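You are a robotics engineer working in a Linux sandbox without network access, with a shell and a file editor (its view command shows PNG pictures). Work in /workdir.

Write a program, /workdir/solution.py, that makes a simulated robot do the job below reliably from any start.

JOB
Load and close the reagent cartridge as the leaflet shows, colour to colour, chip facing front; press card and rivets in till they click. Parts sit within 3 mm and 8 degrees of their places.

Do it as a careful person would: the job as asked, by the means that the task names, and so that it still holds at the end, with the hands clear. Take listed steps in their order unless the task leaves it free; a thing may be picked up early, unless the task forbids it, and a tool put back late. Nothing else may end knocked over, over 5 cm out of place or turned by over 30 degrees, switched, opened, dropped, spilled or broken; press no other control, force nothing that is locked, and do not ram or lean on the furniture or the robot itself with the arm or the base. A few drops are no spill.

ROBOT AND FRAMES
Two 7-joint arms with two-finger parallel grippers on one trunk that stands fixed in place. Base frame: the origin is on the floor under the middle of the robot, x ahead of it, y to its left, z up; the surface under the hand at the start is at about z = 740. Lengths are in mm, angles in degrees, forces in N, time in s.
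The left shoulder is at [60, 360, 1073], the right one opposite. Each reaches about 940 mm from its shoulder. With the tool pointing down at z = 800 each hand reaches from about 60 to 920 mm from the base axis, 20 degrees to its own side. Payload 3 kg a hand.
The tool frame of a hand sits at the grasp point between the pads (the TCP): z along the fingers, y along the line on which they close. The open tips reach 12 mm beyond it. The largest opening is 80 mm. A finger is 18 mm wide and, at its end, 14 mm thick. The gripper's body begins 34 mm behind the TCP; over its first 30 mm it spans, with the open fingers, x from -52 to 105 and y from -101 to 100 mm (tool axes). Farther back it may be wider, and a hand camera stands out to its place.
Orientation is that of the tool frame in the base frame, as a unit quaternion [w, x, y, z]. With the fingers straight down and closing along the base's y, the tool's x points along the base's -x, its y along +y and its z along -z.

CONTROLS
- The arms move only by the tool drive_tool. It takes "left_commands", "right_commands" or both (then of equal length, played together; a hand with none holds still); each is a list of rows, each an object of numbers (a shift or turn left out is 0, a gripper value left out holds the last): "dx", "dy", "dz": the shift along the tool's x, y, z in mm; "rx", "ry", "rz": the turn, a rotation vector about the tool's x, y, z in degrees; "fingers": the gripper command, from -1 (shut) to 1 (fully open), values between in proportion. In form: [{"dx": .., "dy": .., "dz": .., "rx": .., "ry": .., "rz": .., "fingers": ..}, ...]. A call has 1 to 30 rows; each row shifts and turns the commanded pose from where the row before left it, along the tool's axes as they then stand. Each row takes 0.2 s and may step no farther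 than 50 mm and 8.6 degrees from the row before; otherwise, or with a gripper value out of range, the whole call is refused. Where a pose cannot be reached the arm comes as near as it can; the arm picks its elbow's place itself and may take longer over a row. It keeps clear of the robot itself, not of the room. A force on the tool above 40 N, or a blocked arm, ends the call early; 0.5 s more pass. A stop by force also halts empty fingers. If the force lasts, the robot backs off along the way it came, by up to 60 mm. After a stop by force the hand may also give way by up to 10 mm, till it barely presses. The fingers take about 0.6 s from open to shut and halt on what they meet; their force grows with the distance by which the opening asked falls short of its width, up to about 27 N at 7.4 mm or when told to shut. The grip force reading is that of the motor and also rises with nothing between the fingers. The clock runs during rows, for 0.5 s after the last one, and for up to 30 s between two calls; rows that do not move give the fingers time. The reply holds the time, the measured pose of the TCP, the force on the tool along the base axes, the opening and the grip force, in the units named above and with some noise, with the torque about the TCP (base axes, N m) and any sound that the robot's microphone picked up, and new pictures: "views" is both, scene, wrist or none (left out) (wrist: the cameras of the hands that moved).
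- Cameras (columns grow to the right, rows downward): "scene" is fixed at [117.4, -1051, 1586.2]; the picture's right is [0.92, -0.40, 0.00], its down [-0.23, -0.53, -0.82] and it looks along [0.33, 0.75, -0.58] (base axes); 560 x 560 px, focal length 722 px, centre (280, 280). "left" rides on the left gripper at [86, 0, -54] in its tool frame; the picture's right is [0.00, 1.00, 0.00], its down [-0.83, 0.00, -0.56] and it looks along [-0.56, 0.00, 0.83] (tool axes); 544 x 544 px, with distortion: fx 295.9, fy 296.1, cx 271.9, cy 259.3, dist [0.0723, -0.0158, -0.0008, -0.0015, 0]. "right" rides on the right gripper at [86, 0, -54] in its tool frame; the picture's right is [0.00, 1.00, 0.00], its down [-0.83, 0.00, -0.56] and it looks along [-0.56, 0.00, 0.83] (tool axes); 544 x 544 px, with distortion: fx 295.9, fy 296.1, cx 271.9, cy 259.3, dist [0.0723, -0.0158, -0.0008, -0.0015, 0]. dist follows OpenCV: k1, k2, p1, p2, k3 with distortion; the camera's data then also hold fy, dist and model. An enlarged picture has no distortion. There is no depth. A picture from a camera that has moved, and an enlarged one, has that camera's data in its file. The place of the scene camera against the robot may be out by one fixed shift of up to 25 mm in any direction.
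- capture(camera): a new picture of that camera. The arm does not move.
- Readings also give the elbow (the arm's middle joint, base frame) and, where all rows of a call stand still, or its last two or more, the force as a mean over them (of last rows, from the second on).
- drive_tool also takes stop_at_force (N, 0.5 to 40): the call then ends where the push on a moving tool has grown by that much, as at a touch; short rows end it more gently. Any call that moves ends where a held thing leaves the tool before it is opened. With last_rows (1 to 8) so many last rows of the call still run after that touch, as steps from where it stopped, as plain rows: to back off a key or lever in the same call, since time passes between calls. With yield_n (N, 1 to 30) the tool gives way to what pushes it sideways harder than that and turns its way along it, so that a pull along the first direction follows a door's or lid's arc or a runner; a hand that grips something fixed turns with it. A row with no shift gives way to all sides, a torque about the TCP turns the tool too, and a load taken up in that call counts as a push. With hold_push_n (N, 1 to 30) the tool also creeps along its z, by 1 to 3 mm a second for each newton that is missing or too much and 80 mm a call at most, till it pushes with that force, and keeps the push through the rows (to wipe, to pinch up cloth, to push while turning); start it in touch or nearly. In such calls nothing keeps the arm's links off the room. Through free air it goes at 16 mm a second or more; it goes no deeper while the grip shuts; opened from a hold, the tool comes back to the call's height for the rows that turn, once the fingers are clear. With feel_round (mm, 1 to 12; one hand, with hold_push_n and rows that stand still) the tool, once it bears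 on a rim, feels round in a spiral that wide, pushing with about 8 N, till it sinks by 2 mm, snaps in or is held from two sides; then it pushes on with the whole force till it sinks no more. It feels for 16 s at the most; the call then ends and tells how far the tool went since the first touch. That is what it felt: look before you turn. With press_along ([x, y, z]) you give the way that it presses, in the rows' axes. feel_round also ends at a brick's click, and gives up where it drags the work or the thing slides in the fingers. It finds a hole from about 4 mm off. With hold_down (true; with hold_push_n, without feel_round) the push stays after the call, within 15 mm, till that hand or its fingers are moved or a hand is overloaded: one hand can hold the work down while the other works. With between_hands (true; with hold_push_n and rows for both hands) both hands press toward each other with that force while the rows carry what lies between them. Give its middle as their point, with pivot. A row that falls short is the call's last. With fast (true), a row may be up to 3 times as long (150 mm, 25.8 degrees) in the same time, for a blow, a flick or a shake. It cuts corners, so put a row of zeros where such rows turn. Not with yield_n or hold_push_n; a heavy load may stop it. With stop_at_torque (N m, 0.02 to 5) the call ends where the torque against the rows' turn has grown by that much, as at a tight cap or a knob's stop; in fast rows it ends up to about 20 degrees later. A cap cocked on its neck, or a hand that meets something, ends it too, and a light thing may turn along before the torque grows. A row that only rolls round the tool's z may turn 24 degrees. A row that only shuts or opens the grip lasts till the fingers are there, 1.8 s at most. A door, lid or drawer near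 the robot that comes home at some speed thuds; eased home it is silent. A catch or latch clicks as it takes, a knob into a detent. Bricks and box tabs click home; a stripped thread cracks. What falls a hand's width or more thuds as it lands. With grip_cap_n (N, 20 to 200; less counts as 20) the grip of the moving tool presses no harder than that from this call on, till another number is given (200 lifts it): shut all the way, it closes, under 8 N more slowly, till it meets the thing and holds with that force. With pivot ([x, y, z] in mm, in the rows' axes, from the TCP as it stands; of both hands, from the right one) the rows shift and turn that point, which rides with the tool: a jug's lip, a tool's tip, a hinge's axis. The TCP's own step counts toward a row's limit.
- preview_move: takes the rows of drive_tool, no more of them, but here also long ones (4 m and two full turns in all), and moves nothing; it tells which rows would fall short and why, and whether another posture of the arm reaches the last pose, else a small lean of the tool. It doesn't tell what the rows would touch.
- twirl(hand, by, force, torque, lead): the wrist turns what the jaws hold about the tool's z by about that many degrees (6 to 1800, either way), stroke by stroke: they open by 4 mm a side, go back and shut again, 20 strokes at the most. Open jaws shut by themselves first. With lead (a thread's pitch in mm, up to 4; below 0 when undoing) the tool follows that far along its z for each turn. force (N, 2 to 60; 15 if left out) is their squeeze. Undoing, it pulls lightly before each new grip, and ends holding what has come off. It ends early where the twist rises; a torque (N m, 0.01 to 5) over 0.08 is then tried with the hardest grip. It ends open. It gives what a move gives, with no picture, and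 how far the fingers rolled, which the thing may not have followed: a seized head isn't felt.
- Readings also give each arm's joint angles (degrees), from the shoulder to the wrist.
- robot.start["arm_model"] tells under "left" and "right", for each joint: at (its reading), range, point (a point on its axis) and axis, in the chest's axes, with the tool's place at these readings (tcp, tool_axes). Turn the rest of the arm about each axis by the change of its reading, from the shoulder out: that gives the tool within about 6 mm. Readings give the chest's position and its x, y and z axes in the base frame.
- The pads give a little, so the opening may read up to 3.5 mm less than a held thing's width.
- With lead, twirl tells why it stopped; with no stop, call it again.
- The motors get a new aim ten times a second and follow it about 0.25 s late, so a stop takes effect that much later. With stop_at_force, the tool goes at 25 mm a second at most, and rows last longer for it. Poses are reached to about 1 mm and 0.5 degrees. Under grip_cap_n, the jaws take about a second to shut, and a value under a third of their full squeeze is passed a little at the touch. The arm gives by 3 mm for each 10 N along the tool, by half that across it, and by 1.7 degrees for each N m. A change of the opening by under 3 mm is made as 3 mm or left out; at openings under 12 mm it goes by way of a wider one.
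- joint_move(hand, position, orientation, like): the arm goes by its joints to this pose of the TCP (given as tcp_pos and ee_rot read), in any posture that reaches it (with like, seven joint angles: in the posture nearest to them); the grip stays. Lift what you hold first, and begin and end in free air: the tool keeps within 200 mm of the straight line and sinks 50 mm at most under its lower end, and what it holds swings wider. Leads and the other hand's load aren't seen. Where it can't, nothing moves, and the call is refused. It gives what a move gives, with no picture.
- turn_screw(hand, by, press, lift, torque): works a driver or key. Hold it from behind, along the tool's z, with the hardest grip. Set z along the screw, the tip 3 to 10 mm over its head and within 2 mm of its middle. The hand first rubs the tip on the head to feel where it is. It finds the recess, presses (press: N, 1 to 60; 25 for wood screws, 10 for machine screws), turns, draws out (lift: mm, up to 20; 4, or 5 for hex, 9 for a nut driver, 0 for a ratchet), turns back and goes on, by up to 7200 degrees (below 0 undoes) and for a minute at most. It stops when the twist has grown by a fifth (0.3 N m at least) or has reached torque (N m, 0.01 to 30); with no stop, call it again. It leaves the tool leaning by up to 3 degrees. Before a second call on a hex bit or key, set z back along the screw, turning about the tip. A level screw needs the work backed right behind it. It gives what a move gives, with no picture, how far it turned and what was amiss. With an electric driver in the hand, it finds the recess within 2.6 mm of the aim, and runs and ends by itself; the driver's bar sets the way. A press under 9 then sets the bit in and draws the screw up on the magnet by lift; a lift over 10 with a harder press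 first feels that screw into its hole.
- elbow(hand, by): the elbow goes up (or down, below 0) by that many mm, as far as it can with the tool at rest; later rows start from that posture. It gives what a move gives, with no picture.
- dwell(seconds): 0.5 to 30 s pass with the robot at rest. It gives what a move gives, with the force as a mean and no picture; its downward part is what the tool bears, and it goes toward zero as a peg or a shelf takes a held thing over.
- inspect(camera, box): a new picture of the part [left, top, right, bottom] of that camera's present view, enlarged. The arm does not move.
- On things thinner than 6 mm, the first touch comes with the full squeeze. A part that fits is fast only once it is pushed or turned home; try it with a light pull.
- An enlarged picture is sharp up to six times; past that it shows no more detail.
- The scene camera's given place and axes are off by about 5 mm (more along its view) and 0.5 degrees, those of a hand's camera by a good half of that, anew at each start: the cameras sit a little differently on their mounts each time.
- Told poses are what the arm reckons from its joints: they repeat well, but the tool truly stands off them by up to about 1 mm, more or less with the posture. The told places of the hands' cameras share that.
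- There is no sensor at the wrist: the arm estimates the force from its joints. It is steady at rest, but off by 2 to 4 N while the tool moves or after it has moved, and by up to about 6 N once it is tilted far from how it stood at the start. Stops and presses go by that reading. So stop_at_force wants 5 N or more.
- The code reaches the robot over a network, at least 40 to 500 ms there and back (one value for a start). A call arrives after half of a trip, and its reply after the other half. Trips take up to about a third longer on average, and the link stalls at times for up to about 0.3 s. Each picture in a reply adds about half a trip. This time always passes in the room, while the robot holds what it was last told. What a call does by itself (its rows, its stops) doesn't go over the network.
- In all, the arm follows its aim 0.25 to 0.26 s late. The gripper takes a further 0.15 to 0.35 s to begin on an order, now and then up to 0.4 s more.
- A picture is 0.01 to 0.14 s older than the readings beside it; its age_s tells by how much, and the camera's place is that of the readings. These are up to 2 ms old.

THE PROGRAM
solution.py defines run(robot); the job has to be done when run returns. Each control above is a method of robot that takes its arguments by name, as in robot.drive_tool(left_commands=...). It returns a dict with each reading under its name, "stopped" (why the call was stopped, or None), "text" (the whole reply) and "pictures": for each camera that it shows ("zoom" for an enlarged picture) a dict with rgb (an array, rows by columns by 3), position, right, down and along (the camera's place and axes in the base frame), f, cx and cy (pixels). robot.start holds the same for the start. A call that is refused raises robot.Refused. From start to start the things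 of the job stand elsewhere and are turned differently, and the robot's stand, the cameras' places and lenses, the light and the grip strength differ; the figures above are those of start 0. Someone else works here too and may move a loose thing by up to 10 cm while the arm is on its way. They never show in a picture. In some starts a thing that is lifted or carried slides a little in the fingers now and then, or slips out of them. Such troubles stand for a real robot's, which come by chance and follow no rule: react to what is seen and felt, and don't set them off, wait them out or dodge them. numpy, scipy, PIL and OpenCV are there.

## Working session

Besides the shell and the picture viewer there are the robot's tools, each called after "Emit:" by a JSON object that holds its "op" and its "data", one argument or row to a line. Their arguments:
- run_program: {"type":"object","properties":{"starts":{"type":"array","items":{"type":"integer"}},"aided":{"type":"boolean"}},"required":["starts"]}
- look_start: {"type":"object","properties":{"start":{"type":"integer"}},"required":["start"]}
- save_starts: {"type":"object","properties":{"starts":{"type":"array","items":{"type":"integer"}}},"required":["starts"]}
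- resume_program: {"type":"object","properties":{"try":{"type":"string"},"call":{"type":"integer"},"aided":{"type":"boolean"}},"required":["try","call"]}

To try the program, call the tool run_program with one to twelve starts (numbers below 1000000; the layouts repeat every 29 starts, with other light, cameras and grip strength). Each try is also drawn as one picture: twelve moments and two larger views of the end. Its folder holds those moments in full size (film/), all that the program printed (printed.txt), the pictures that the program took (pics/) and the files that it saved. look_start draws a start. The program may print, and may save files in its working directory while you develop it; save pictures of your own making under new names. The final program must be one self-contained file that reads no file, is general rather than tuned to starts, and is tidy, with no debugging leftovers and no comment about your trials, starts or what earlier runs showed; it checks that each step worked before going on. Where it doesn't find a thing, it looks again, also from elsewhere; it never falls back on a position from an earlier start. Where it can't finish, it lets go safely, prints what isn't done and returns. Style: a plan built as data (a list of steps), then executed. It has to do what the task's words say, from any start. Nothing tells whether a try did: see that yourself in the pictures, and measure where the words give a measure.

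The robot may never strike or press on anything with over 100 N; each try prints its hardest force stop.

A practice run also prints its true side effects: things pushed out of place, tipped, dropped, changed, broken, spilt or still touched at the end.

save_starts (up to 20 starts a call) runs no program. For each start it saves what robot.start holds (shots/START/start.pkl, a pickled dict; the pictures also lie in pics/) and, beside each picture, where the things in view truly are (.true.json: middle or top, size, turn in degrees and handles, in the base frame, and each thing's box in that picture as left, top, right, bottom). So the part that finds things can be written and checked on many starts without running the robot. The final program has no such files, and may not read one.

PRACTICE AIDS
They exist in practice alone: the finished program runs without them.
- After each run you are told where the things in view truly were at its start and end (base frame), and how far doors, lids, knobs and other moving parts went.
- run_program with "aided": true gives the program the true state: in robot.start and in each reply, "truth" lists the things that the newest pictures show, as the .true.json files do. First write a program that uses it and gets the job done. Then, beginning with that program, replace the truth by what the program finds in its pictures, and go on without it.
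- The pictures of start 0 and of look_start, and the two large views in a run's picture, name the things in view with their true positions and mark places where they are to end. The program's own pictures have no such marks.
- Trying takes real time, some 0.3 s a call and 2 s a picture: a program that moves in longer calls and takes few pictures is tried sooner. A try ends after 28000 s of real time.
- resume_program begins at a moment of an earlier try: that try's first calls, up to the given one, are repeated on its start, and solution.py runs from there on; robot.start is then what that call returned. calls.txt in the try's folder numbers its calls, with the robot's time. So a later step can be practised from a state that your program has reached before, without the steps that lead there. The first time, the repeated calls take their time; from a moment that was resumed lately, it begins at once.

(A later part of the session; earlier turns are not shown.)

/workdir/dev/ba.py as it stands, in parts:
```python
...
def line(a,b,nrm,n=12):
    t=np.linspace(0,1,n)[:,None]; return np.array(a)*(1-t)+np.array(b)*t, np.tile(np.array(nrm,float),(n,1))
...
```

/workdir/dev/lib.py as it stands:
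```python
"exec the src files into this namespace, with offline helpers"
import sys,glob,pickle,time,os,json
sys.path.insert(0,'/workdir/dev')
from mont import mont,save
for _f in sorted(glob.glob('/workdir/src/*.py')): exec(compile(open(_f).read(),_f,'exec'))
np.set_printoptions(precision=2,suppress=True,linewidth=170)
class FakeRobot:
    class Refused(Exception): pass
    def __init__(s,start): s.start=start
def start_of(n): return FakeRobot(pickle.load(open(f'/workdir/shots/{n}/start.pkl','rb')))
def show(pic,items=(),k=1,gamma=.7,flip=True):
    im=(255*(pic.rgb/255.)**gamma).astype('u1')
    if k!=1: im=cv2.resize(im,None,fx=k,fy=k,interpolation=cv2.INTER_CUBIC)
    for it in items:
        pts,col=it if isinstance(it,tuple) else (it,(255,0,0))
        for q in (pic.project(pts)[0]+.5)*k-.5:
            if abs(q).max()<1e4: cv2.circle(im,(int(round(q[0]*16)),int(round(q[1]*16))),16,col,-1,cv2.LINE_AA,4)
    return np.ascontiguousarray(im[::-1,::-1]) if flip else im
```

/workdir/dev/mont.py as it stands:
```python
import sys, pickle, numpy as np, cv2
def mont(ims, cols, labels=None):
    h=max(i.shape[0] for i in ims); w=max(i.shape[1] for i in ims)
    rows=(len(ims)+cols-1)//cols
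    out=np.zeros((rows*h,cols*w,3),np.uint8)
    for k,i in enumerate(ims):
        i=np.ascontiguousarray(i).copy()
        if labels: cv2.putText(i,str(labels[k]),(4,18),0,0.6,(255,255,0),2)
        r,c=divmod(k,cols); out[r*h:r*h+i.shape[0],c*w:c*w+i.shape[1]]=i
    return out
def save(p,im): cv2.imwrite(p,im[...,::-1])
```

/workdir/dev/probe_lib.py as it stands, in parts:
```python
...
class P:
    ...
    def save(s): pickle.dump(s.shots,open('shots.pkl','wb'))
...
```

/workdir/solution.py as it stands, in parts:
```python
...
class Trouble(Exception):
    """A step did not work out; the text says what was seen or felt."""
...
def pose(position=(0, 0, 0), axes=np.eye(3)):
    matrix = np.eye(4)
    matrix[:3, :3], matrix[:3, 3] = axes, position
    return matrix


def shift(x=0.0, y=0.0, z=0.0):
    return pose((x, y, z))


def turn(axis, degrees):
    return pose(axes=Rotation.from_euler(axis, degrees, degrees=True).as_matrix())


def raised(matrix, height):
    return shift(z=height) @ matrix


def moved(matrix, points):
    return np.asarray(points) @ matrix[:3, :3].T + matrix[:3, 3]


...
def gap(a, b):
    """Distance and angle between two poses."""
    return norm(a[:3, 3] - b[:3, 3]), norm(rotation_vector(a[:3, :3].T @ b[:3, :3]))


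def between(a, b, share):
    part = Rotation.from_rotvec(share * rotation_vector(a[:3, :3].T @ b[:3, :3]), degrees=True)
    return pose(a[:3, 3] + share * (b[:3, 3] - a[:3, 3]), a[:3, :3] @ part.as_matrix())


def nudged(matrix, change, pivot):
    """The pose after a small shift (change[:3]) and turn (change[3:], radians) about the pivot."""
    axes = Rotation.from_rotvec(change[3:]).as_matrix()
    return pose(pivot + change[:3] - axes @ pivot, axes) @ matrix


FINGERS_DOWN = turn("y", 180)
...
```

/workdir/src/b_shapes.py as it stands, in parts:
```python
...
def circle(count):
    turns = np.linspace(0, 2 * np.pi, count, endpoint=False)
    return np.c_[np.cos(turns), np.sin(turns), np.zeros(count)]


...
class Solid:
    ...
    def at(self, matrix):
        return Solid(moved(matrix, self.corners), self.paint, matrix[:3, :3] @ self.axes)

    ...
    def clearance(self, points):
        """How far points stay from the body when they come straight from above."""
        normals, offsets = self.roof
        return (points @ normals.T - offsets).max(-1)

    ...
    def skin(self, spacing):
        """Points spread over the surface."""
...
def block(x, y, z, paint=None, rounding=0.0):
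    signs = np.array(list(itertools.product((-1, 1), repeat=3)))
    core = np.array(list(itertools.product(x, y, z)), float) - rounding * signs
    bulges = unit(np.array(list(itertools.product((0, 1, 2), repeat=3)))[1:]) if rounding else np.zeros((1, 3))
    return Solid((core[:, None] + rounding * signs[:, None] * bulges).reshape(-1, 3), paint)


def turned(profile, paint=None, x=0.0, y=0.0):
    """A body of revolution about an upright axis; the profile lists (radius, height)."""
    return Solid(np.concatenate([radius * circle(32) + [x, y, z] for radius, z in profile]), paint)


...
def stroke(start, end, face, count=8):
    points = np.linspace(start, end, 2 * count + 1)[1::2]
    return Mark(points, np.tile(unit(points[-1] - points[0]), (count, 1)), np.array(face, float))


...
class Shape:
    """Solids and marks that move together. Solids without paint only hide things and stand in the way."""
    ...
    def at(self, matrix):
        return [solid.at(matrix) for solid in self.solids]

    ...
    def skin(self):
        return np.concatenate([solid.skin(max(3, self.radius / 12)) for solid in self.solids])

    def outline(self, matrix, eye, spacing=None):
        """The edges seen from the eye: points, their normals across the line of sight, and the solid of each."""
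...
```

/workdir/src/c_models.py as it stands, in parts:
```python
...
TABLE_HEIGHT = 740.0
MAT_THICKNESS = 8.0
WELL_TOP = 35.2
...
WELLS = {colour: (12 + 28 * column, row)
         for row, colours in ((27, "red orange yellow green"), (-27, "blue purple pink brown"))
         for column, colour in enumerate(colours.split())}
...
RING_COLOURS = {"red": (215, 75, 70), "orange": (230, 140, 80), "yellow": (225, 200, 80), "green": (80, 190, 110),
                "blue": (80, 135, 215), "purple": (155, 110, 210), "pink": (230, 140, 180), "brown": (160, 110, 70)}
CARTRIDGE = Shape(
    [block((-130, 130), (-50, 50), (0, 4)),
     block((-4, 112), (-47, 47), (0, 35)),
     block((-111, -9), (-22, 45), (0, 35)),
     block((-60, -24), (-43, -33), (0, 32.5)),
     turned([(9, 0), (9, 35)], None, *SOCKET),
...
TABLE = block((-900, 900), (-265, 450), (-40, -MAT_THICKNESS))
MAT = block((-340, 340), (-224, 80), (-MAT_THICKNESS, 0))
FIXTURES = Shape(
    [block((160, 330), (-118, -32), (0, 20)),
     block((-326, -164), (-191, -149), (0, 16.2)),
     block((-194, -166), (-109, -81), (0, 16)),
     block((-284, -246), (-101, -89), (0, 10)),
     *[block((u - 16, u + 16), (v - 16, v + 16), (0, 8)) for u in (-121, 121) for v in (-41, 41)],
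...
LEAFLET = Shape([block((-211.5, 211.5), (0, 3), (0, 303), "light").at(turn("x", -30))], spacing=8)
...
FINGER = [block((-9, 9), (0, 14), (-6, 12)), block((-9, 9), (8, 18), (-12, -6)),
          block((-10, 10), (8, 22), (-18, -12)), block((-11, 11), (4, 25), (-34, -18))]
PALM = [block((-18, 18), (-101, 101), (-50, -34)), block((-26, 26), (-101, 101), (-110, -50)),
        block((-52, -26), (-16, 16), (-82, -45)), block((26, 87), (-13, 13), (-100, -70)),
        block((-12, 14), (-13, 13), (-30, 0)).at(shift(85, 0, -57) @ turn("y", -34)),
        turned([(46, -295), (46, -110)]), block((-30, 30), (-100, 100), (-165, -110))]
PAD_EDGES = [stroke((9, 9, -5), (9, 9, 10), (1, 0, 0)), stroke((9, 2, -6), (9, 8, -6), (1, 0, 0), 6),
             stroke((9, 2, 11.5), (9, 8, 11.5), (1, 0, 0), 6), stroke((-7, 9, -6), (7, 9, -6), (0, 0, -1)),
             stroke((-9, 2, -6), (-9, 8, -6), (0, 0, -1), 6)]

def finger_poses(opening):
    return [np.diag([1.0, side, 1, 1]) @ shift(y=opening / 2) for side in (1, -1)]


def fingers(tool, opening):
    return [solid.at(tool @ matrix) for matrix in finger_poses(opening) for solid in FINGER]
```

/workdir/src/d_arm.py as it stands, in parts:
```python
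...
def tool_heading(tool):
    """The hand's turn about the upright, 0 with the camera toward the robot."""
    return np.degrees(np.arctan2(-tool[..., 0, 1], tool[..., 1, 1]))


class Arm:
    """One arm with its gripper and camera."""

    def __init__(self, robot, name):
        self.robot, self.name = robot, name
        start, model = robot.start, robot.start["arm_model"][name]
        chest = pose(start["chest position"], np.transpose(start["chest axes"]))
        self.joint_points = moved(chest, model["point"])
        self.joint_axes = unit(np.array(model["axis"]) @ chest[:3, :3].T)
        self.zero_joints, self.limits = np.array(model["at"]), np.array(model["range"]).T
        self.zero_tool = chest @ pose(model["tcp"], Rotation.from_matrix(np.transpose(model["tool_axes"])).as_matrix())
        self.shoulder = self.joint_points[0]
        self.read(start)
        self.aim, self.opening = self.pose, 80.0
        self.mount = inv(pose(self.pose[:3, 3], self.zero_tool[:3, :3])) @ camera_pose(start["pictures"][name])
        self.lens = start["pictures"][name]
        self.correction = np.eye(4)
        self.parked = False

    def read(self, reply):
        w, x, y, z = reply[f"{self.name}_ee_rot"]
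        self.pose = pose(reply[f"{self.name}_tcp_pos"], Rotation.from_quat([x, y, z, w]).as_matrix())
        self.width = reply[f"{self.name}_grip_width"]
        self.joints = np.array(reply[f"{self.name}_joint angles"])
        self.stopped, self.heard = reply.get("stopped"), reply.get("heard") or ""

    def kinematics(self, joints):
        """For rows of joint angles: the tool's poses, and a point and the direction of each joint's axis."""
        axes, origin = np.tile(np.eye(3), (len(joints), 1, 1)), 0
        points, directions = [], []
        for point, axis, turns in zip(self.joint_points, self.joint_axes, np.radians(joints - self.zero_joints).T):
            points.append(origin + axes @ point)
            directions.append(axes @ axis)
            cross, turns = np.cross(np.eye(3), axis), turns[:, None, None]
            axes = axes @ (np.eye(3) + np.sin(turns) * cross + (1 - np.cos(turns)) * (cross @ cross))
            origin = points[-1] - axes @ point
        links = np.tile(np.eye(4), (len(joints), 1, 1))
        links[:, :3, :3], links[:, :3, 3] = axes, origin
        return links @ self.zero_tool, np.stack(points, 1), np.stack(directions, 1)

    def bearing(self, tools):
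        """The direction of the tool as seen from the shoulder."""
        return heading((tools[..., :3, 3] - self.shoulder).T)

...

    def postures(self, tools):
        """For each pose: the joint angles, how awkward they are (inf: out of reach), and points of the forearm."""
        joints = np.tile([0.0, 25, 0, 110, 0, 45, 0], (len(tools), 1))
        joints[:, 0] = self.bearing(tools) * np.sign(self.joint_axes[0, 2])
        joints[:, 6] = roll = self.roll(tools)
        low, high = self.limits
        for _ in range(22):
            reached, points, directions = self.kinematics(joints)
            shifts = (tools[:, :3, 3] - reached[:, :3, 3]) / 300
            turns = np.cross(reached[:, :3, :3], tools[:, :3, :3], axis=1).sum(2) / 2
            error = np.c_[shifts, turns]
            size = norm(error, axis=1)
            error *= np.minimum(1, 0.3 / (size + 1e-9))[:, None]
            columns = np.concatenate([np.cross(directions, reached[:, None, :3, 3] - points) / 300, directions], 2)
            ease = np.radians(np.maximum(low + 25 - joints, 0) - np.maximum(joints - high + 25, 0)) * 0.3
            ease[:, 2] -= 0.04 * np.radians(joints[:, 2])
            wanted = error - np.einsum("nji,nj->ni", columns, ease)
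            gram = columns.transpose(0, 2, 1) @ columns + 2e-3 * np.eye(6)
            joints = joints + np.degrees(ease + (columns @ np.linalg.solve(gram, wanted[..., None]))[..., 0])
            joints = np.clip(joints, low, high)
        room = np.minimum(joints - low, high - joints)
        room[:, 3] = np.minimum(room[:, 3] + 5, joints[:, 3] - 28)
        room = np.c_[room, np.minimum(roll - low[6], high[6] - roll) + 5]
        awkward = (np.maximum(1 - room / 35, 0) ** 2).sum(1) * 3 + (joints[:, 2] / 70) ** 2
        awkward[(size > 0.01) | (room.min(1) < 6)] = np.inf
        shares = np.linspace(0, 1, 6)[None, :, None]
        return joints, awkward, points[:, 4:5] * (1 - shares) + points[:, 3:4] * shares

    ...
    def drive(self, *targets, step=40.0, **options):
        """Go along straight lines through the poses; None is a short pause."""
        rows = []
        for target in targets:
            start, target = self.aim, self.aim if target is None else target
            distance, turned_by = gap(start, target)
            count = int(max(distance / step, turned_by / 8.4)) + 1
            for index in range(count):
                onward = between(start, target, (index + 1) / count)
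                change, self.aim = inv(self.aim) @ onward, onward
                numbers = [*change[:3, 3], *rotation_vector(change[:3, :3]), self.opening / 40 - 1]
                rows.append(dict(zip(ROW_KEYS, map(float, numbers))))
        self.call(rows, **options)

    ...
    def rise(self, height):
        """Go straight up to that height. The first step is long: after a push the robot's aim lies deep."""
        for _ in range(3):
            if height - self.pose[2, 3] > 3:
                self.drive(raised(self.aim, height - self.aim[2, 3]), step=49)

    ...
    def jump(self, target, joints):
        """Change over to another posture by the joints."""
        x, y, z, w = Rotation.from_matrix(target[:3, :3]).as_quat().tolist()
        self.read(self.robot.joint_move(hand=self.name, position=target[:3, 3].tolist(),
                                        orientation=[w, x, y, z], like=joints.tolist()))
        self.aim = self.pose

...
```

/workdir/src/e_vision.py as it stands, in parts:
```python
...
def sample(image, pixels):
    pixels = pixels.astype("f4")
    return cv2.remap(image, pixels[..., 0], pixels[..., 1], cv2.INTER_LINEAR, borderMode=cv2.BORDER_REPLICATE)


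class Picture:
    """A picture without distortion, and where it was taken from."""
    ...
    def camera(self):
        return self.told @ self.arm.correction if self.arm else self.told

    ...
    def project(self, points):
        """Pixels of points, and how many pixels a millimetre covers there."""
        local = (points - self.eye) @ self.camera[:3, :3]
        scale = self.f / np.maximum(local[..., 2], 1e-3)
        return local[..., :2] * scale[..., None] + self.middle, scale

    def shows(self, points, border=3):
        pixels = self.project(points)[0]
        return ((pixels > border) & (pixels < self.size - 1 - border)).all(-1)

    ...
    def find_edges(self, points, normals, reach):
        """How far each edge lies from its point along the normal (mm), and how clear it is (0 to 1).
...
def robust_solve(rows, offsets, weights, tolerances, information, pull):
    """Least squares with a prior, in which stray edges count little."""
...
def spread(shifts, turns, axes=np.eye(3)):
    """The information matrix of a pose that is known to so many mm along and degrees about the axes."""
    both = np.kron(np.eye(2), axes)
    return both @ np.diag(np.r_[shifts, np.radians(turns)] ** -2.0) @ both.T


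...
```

View /workdir/tmp/a.png

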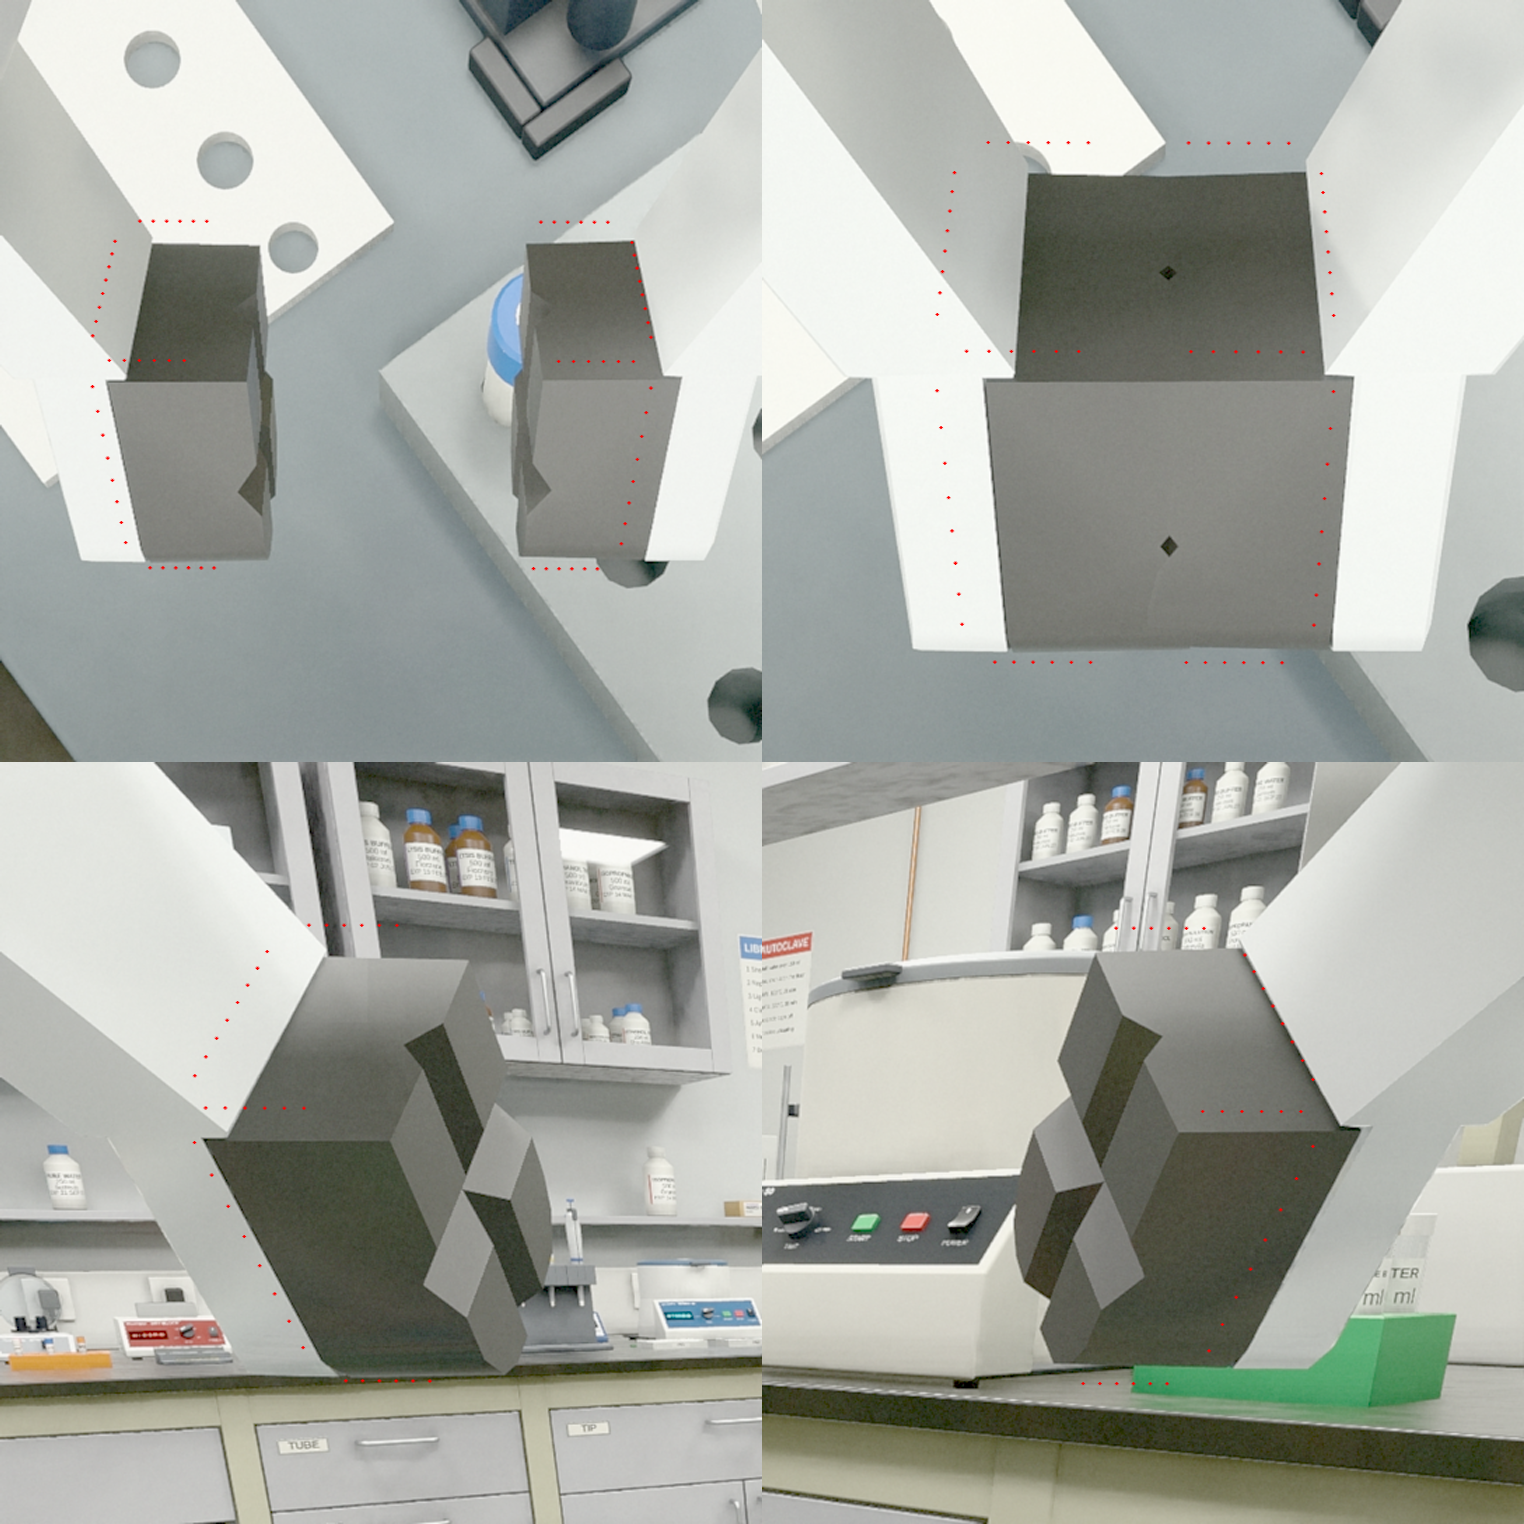

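```bash
cd /workdir && python3 - <<'E'
import re
p='src/d_arm.py'; s=open(p).read()
s=s.replace("""        joints[:, 6] = roll = self.roll(tools)
""","""        joints[:, 6] = self.roll(tools)
""")
s=s.replace("""        room = np.c_[room, np.minimum(roll - low[6], high[6] - roll) + 5]
""","")
s=s.replace('''    def postures(self, tools):
''','''    def upright(self, position, roll):
        """The pose with the fingers straight down and the last joint at that angle, or near its limit."""
        roll = np.clip(roll, *(self.limits[:, 6] + [8, -8]))
        turned_by = self.bearing(pose(position)) + np.sign(self.joint_axes[6, 2]) * roll
        return pose(position) @ turn("z", turned_by) @ FINGERS_DOWN

    def route(self, target, height, detour):
        """Poses that lead to above the target at that height, the fingers down for any long way or turn."""
        start, end = (raised(matrix, height - matrix[2, 3]) for matrix in (self.aim, target))
        first, last = self.roll(start), self.roll(end)
        first += 360 * np.round((self.joints[6] - first) / 360)
        distance, turned_by = gap(start, end)
        if distance < 150 and turned_by < 40 and abs(last - first) < 60 and not np.any(detour):
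            return [start, end]
        shares = np.linspace(0, 1, 2 + int(abs(last - first) / 60))
        places = start[:3, 3] + np.outer(shares, end[:3, 3] - start[:3, 3]) + detour
        return [start, *map(self.upright, places, first + shares * (last - first)), end]

    def postures(self, tools):
''')
s=s.replace('''        rows = []
        for target in targets:
            start, target = self.aim, self.aim if target is None else target
            distance, turned_by = gap(start, target)
            count = int(max(distance / step, turned_by / 8.4)) + 1
            for index in range(count):
                onward = between(start, target, (index + 1) / count)
                change, self.aim = inv(self.aim) @ onward, onward
''','''        rows = []
        for target in targets:
            for onward in [self.aim] if target is None else line(self.aim, target, step):
                change, self.aim = inv(self.aim) @ onward, onward
''')
s=s.replace('''class Arm:
''','''def line(start, end, step):
    """Poses from the start to the end, each within one row of the one before."""
    distance, turned_by = gap(start, end)
    count = int(max(distance / step, turned_by / 8.4)) + 1
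    return [between(start, end, (index + 1) / count) for index in range(count)]


class Arm:
''')
open(p,'w').write(s)

p='src/c_models.py'; s=open(p).read()
s=s.replace('''MAT = block((-340, 340), (-224, 80), (-MAT_THICKNESS, 0))
''','''MAT = block((-340, 340), (-224, 80), (-MAT_THICKNESS, 0))
PARTITION = block((-900, 900), (420, 450), (0, 450))
''')
s=s.replace('''def fingers(tool, opening):
    return [solid.at(tool @ matrix) for matrix in finger_poses(opening) for solid in FINGER]
''','''def fingers(tool, opening):
    """The parts of the hand that its own camera sees."""
    return [solid.at(tool @ matrix) for matrix in finger_poses(opening) for solid in FINGER] + [PALM[0].at(tool)]
''')
open(p,'w').write(s)

p='src/b_shapes.py'; s=open(p).read()
s=s.replace('''def turned(profile,''','''def skin(solids, spacing):
    """Points about that far apart on the outside of the solids."""
    points = np.concatenate([solid.skin(spacing) for solid in solids])
    for solid in solids:
        normals, offsets = solid.faces
        points = points[(points @ normals.T - offsets).max(1) > -0.3 * spacing]
    return points[np.unique(np.floor(points / (0.6 * spacing)), axis=0, return_index=True)[1]]


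def turned(profile,''')
s=s.replace('''        return np.concatenate([solid.skin(max(3, self.radius / 12)) for solid in self.solids])
''','''        return skin(self.solids, max(3, self.radius / 10))
''')
open(p,'w').write(s)
E
cat > src/f_bench.py <<'E'


# ---------------------------------------------------------------- getting about

FINGER_SKIN, PALM_SKIN, WRIST_SKIN = skin(FINGER, 4), skin(PALM[:5], 10), skin(PALM[5:], 20)
CRUISE_HEIGHT = 100.0


def hand_skin(opening):
    """Points on the hand in tool axes, and the room that each of them needs."""
    pieces = [(moved(matrix, FINGER_SKIN), 0.7) for matrix in finger_poses(opening)] + [(PALM_SKIN, 4), (WRIST_SKIN, 14)]
    return (np.concatenate([points for points, _ in pieces]),
            np.concatenate([np.full(len(points), float(room)) for points, room in pieces]))


def crowding(points, needs, obstacles, comfort=5.0):
    """For each row of points, how tight it is among the obstacles: 0 with room to spare, inf with too little."""
    count, width = points.shape[:2]
    tightness, points = np.zeros(count), points.reshape(-1, 3)
    needs = np.broadcast_to(needs, (count, width)).ravel()
    reach = needs + comfort
    depth = points[:, 2] - reach
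    places = np.arange(len(points))
    for solid in sorted(obstacles, key=lambda solid: -solid.high[2]):
        places = places[(depth[places] < solid.high[2]) & np.isfinite(tightness)[places // width]]
        near = places
        for axis in (0, 1):
            values = points[near, axis]
            near = near[(values > solid.low[axis] - reach[near]) & (values < solid.high[axis] + reach[near])]
        if len(near):
            room = np.full(count, comfort)
            np.minimum.at(room, near // width, solid.clearance(points[near]) - needs[near])
            tightness += np.where(room < 0, np.inf, (1 - room / comfort) ** 2)
    return tightness


def carried(tools, points):
    """The points as they lie with each of the poses."""
    return points @ tools[:, :3, :3].transpose(0, 2, 1) + tools[:, None, :3, 3]


class Bench:
    """What is known of the work place, and how the hands get about in it."""

    def __init__(self, robot, parts):
        self.robot, self.parts = robot, parts
        self.arms = [Arm(robot, name) for name in ("left", "right")]
        self.frame = self.leaflet = None

    def point(self, u, v, w=0.0):
        return moved(self.frame, (u, v, w))

    def local(self, points):
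        return moved(inv(self.frame), points)

    def furniture(self):
        if self.frame is None:
            return []
        fixed = [solid.at(self.frame) for solid in (TABLE, MAT, PARTITION, *FIXTURES.solids, *CARTRIDGE.solids)]
        return fixed + (LEAFLET.at(self.leaflet) if self.leaflet is not None else [])

    def loose(self, *without):
        return [solid for part in self.parts if part.pose is not None and part not in without
                for solid in part.shape.at(part.pose)]

    def obstacles(self, *without):
        return self.furniture() + self.loose(*without)

    def effort(self, arm, tools, obstacles):
        """How awkward each pose is for the arm itself; inf where it cannot take it."""
        _, awkward, forearm = arm.postures(tools)
        return awkward + crowding(forearm, 72.0, obstacles, comfort=40.0)

    def park(self, arm):
        if not arm.parked:
            side = np.sign(arm.shoulder[1])
            self.travel(arm, arm.upright([340, 520 * side, 1060], arm.roll(arm.aim)), alone=False)
            arm.parked = True

    def travel(self, arm, target, load=np.zeros((0, 3)), alone=True):
        """Bring the tool to the pose from above, with the load (points in tool axes) clear of everything."""
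        if alone:
            self.park(self.arms[arm is self.arms[0]])
        points, needs = hand_skin(arm.opening)
        points, needs = np.r_[points, load], np.r_[needs, np.zeros(len(load))] + 12
        obstacles = self.obstacles()
        lowest = max(arm.aim[2, 3], target[2, 3], TABLE_HEIGHT + CRUISE_HEIGHT)
        for lift, back in sorted(itertools.product((0, 15, 35, 60, 100, 160, 240), (0, 70, 150)), key=sum):
            route = arm.route(target, lowest + lift, [-back, 0, 0])
            tools = np.array([route[0]] + [step for a, b in zip(route, route[1:]) for step in line(a, b, 20)])
            if np.isfinite(crowding(carried(tools, points), needs, obstacles)).all():
                if np.isfinite(crowding(arm.postures(tools)[2], 70.0, obstacles)).all():
                    break
        else:
            raise Trouble(f"the {arm.name} hand finds no free way")
        if route[0][2, 3] - arm.aim[2, 3] > 3:
            route.insert(1, None)
        arm.drive(*route, None, target, None)
        if not arm.stopped and not arm.is_at(target):
            self.change_posture(arm, target)
        if arm.stopped or not arm.is_at(target):
            raise Trouble(f"the {arm.name} hand did not get to its place ({arm.stopped or 'out of reach'})")

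    def change_posture(self, arm, target):
        """Unwind an arm that got stuck in its posture, high above the bench."""
        above = raised(target, TABLE_HEIGHT + 380 - target[2, 3])
        arm.rise(above[2, 3])
        try:
            arm.jump(above, arm.postures(above[None])[0][0])
        except self.robot.Refused as refusal:
            raise Trouble(f"the {arm.name} arm cannot change its posture") from refusal
        arm.drive(target, None)

    def viewpoint(self, arm, target, distance, roll):
        """The pose with the fingers down from which the camera sees the target well clear of them."""
        ahead = arm.mount[:3, 3] + distance * turn("y", -20)[:3, 2]
        tool = arm.upright(target, roll)
        return tool @ shift(*-ahead)

    def look(self, target, radius, roll=0.0, distance=250.0, arm=None):
        """A picture of the target from above, the hand turned by about that much."""
        obstacles, choices = self.obstacles(), []
        for candidate in [arm] if arm else self.arms:
            offsets = np.array(list(itertools.product((0, 20, -20, 45, -45), (0, 50, 110))))
            tools = np.array([self.viewpoint(candidate, target, distance + farther, roll + aside) for aside, farther in offsets])
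            points, needs = hand_skin(80)
            costs = (self.effort(candidate, tools, obstacles) + crowding(carried(tools, points), needs + 15, obstacles)
                     + abs(offsets) @ [0.04, 0.01] + 0.7 * candidate.parked)
            choices.append((costs.min(), candidate, tools[costs.argmin()]))
        cost, arm, tool = min(choices, key=lambda choice: choice[0])
        if not np.isfinite(cost):
            raise Trouble("no hand can look there")
        self.travel(arm, tool)
        return arm.picture(target, radius)
E
python3 - <<'E'
p='/workdir/src/d_arm.py'; s=open(p).read()
s=s.replace('''    def kinematics(self, joints):''','''    def is_at(self, target):
        distance, turned_by = gap(self.pose, target)
        return distance < 4 and turned_by < 2

    def kinematics(self, joints):''')
open(p,'w').write(s)
E
cat > src/g_setup.py <<'E'


# ---------------------------------------------------------------- finding the cartridge and the leaflet

def chroma(rgb):
    """The colour apart from its brightness: about 1 long where it is vivid."""
    rgb = np.asarray(rgb, "f4")
    mean = rgb.mean(-1, keepdims=True)
    colour = (rgb - mean) / (mean + 30)
    return colour / np.hypot(norm(colour, axis=-1, keepdims=True), 0.25)


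def match_rings(picture):
    """Where the eight colour rings fit the picture best: how well (about 0.7 if they are there), and the pose."""
    cell, middle = 2.0, np.array([54.0, 0.0, WELL_TOP])
    height = TABLE_HEIGHT + MAT_THICKNESS + WELL_TOP
    plane = np.stack(np.meshgrid(np.arange(300, 1100, cell), np.arange(-800, 800, cell), [height]), -1)[:, :, 0]
    colours = chroma(sample(picture.rgb, picture.project(plane)[0])) * picture.shows(plane)[..., None]
    colours -= cv2.blur(colours, (41, 41))
    best = (0.0, None)
    for yaw in range(-135, -44, 3):
        stencil = np.zeros((81, 81, 3), "f4")
        for colour, well in WELLS.items():
            centre = moved(turn("z", yaw), [*well, WELL_TOP] - middle)[:2] / cell + 40
            cv2.circle(stencil, np.rint(centre).astype(int).tolist(), 5, chroma(RING_COLOURS[colour]).tolist(), 3)
        scores = cv2.matchTemplate(colours.astype("f4"), stencil, cv2.TM_CCORR) / (stencil ** 2).sum()
        row, column = np.unravel_index(scores.argmax(), scores.shape)
        if scores[row, column] > best[0]:
            best = scores[row, column], pose(plane[row + 40, column + 40]) @ turn("z", yaw) @ shift(*-middle)
    return best


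def find_cartridge(bench):
    """The cartridge's rough pose, from where the hands stand or else from further places along the table."""
    pictures = [Picture(bench.robot.start["pictures"][arm.name], arm) for arm in bench.arms]
    score, frame = max(map(match_rings, pictures), key=lambda match: match[0])
    for x, y in itertools.product((560, 680), (-200, 150, -500, 450)):
        if score < 0.42:
            score, frame = match_rings(bench.look(np.array([x, y, TABLE_HEIGHT + 60]), 400, distance=380))
    if score < 0.42:
        raise Trouble("the cartridge is nowhere to be seen")
    return frame


def calibrate(frame, views, pads):
    """Fit the cartridge's pose and the way each camera sits on its hand to views of the cartridge and of the pads."""
    arms = [picture.arm for picture in pads]
    count = 6 + 6 * len(arms) + 3 * len(views)
    information = np.eye(count) / 0.4 ** 2
    information[:6, :6] = spread([30, 30, 1], [0.1, 0.1, 5])
    information[6:6 + 6 * len(arms), 6:6 + 6 * len(arms)] = np.kron(np.eye(len(arms)), spread([4] * 3, [0.4] * 3))
    total = np.zeros(count)
    for reach in (11, 6, 3, 1.5, 0.8, 0.5):
        pieces = []
        for index, picture in enumerate(views + pads):
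            if picture in views:
                drift = count - 3 * (len(views) - index)
                points, normals, _ = picture.outline(CARTRIDGE, shift(*total[drift:drift + 3]) @ frame, [])
                rows = np.zeros((len(points), count))
                rows[:, :3] = rows[:, drift:drift + 3] = normals
                rows[:, 3:6] = np.cross(points - frame[:3, 3], normals)
            else:
                sides = [PAD.outline(picture.tool @ matrix, picture.eye) for matrix in finger_poses(picture.opening)]
                points, normals, _ = map(np.concatenate, zip(*sides))
                rows = np.zeros((len(points), count))
            first, axes = 6 + 6 * arms.index(picture.arm), picture.camera[:3, :3]
            rows[:, first:first + 6] = -np.c_[normals @ axes, np.cross(points - picture.eye, normals) @ axes]
            pieces.append((rows, *picture.find_edges(points, normals, min(reach, 11 if picture in views else 6))))
        rows, offsets, clear = map(np.concatenate, zip(*pieces))
        tolerance = 0.15 + reach / 8
        change = robust_solve(rows, offsets, clear, tolerance, information, -information @ total)
        frame, total = nudged(frame, change[:6], frame[:3, 3]), total + change
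        for arm, step in zip(arms, change[6:].reshape(-1, 3 * 2)[:len(arms)] if False else change[6:6 + 6 * len(arms)].reshape(-1, 6)):
            arm.correction = arm.correction @ nudged(np.eye(4), step, np.zeros(3))
    agreement = float(np.mean(clear * np.exp(-0.5 * ((rows @ change - offsets) / tolerance) ** 2)))
    return frame, agreement
E
sed -i 's/change\[6:\].reshape(-1, 3 \* 2)\[:len(arms)\] if False else //' src/g_setup.py
python3 - <<'E'
p='/workdir/src/c_models.py'; s=open(p).read()
s=s.replace('''PAD_EDGES = [stroke((9, 9, -5), (9, 9, 10), (1, 0, 0)), stroke((9, 2, -6), (9, 8, -6), (1, 0, 0), 6),
             stroke((9, 2, 11.5), (9, 8, 11.5), (1, 0, 0), 6), stroke((-7, 9, -6), (7, 9, -6), (0, 0, -1)),
             stroke((-9, 2, -6), (-9, 8, -6), (0, 0, -1), 6)]''','''PAD = Shape([], [stroke((9, 9, -4), (9, 9, 10), (1, 0, 0), 12), stroke((9, 2, -5), (9, 8, -5), (1, 0, 0)),
                 stroke((-7, 8, -5), (7, 8, -5), (0, 0, -1), 12), stroke((-9, 2, -5), (-9, 7, -5), (0, 0, -1))])''')
open(p,'w').write(s)
E
cat > dev/build.py <<'E'
"build.py [tail.py]: concatenate src (and a dev tail) into solution.py"
import sys,glob
src=''.join(open(f).read() for f in sorted(glob.glob('/workdir/src/*.py')))
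for t in sys.argv[1:]: src+='\n\n'+open(t).read()
open('/workdir/solution.py','w').write(src); compile(src,'s','exec'); print(len(src.splitlines()),'lines')
E
cat > tests/collect.py <<'E'
import pickle,time
def run(robot):
    b=Bench(robot,[]); LOG=[]
    insp=robot.inspect
    class R:
        def __getattr__(s,k): return getattr(robot,k)
        def inspect(s,**kw):
            r=insp(**kw); a=[a for a in b.arms if a.name==kw['camera']][0]
            LOG.append(dict(tag=TAG[0],data=r['pictures']['zoom'],arm=a.name,width=a.width,pose=a.pose,joints=a.joints,truth=r.get('truth'))); return r
    TAG=['']
    for a in b.arms: a.robot=R()
    b.frame=F0=find_cartridge(b); b.leaflet=b.frame@shift(0,90,-8)
    try:
        for a in sorted(b.arms,key=lambda a:-abs(a.pose[1,3]-b.frame[1,3])):
            TAG[0]='pad'; a.picture(a.pose[:3,3],58)
            TAG[0]='cal'
            for roll in (-80,0,80):
                try: b.look(b.point(0,0,40),140,roll,arm=a)
                except Trouble as e: print(a.name,roll,e)
        TAG[0]='survey'
        spots=[(u,-165) for u in (-420,-260,-100,60,220,380)]+[(u,20) for u in (380,220,60,-100,-260,-420)]
        for i,(u,v) in enumerate(spots):
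            for roll in ((-55,55) if i%2 else (55,-55)):
                try: b.look(b.point(u,v,15),125,roll,distance=270)
                except Trouble as e: print(u,v,roll,e)
    finally:
        pickle.dump(dict(start=robot.start,frame=F0,log=LOG),open('log.pkl','wb'))
E
cat > tmp/p.py <<'E'
exec(open('dev/lib.py').read())
print(len(FINGER_SKIN),len(PALM_SKIN),len(WRIST_SKIN))
r=start_of(0); b=Bench(r,[]); t=time.time(); b.frame=find_cartridge(b); print(b.frame,time.time()-t)
a=b.arms[0]
T=b.viewpoint(a,b.point(0,0,40),250,-80); print(T, a.postures(T[None])[:2])
for x in a.route(T,1020,[0,0,0]): print(x[:3,3],tool_heading(x))
E
python3 tmp/p.py && python3 dev/build.py tests/collect.py
```

```text
410 972 324
[[  0.1    0.99   0.   692.36]
 [ -0.99   0.1    0.   -70.3 ]
 [  0.     0.     1.   748.  ]
 [  0.     0.     0.     1.  ]] 1.9794864654541016
[[  0.41   0.91  -0.   693.16]
 [  0.91  -0.41  -0.   -70.53]
 [ -0.     0.    -1.   968.11]
 [  0.     0.     0.     1.  ]] (array([[ 34.2 ,  47.34,  -0.  ,  62.28,   0.01,  70.36, -80.02]]), array([0.]))
[ 496.   147.7 1020. ] -0.0
[ 496.   147.7 1020. ] 1.7763568394002505e-14
[ 594.58   38.58 1020.  ] -58.03778278704918
[ 693.16  -70.53 1020.  ] -114.2193007567915
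[ 693.16  -70.53 1020.  ] -114.21930075679151
933 lines
```

Emit:
{"op": "run_program", "data": {
  "starts": [0],
  "aided": true
}}

```text
start 0: the program ran to its end; ended at 165 s after 66 calls; force stops 0; side effects: none; picture: runs/012_start0/film.png
truly, at the start (base frame, mm): red reagent vial middle [669.0, -470.0, 767.0], turned 48.0 degrees; orange reagent vial middle [765.0, -281.0, 775.0], turned 89.0 degrees; yellow reagent vial middle [757.0, -241.0, 775.0], turned -107.0 degrees; green reagent vial middle [622.0, -427.0, 767.0], turned 28.0 degrees; blue reagent vial middle [619.0, -256.0, 777.0], turned -85.0 degrees; purple reagent vial middle [773.0, -355.0, 775.0], turned -177.0 degrees; pink reagent vial middle [706.0, -376.0, 775.0], turned 171.0 degrees; brown reagent vial middle [701.0, -254.0, 775.0], turned -88.0 degrees; teal buffer tank middle [475.0, 349.0, 767.0], turned 70.0 degrees; black buffer tank middle [666.0, 170.0, 775.0], turned 180.0 degrees; cream buffer tank middle [555.0, 316.0, 767.0], turned -3.0 degrees; white pooled library tube middle [586.0, 105.0, 772.0], turned -85.0 degrees; cartridge cover middle [556.0, -79.0, 760.0], turned -85.0 degrees; green chip card middle [578.0, 189.0, 766.0], turned -85.0 degrees; push rivet middle [491.0, 273.0, 748.0], turned 101.0 degrees; push rivet middle [653.0, 337.0, 749.0], turned 31.0 degrees
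truly, at the end (base frame, mm): red reagent vial middle [669.0, -470.0, 767.0], turned 48.0 degrees; orange reagent vial middle [765.0, -281.0, 775.0], turned 89.0 degrees; yellow reagent vial middle [757.0, -241.0, 775.0], turned -107.0 degrees; green reagent vial middle [622.0, -427.0, 767.0], turned 28.0 degrees; blue reagent vial middle [619.0, -256.0, 777.0], turned -85.0 degrees; purple reagent vial middle [773.0, -355.0, 775.0], turned -177.0 degrees; pink reagent vial middle [706.0, -376.0, 775.0], turned 171.0 degrees; brown reagent vial middle [701.0, -254.0, 775.0], turned -88.0 degrees; teal buffer tank middle [475.0, 349.0, 767.0], turned 70.0 degrees; black buffer tank middle [666.0, 170.0, 775.0], turned 180.0 degrees; cream buffer tank middle [555.0, 316.0, 767.0], turned -3.0 degrees; white pooled library tube middle [586.0, 105.0, 772.0], turned -85.0 degrees; cartridge cover middle [556.0, -79.0, 760.0], turned -85.0 degrees; green chip card middle [578.0, 189.0, 766.0], turned -85.0 degrees; push rivet middle [491.0, 273.0, 748.0], turned 101.0 degrees; push rivet middle [653.0, 337.0, 749.0], turned 31.0 degrees
```

```bash
cd /workdir; cat runs/012_start0/printed.txt; cat >> dev/lib.py <<'E'
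def load_log(s):
    "bench + pictures of the newest collect run of that start"
    f=sorted(glob.glob(f'/workdir/runs/*_start{s}/log.pkl'))[-1]; D=pickle.load(open(f,'rb'))
    b=Bench(FakeRobot(D['start']),[]); b.frame=D['frame']; P={}
    for e in D['log']:
        a=[a for a in b.arms if a.name==e['arm']][0]; a.width=e['width']
        p=Picture(e['data'],a); p.truth=e['truth']; P.setdefault(e['tag'],[]).append(p)
    return b,P
E
cat > tmp/p.py <<'E'
exec(open('dev/lib.py').read())
b,P=load_log(0)
save('tmp/a.png',mont([cv2.resize(show(p),(330,330),interpolation=cv2.INTER_AREA) for k in P for p in P[k]],6))
print([round(p.f) for k in P for p in P[k]],[p.arm.name[0] for k in P for p in P[k]])
E
python3 tmp/p.py
```

```text
[419, 415, 470, 472, 469, 470, 472, 470, 562, 562, 562, 566, 562, 566, 566, 562, 566, 566, 566, 562, 566, 562, 566, 570, 566, 566, 562, 566, 562, 566, 566, 566] ['r', 'l', 'r', 'r', 'r', 'l', 'l', 'l', 'l', 'l', 'l', 'l', 'l', 'l', 'l', 'l', 'r', 'r', 'r', 'r', 'r', 'r', 'r', 'r', 'r', 'r', 'r', 'r', 'l', 'l', 'l', 'l']
```

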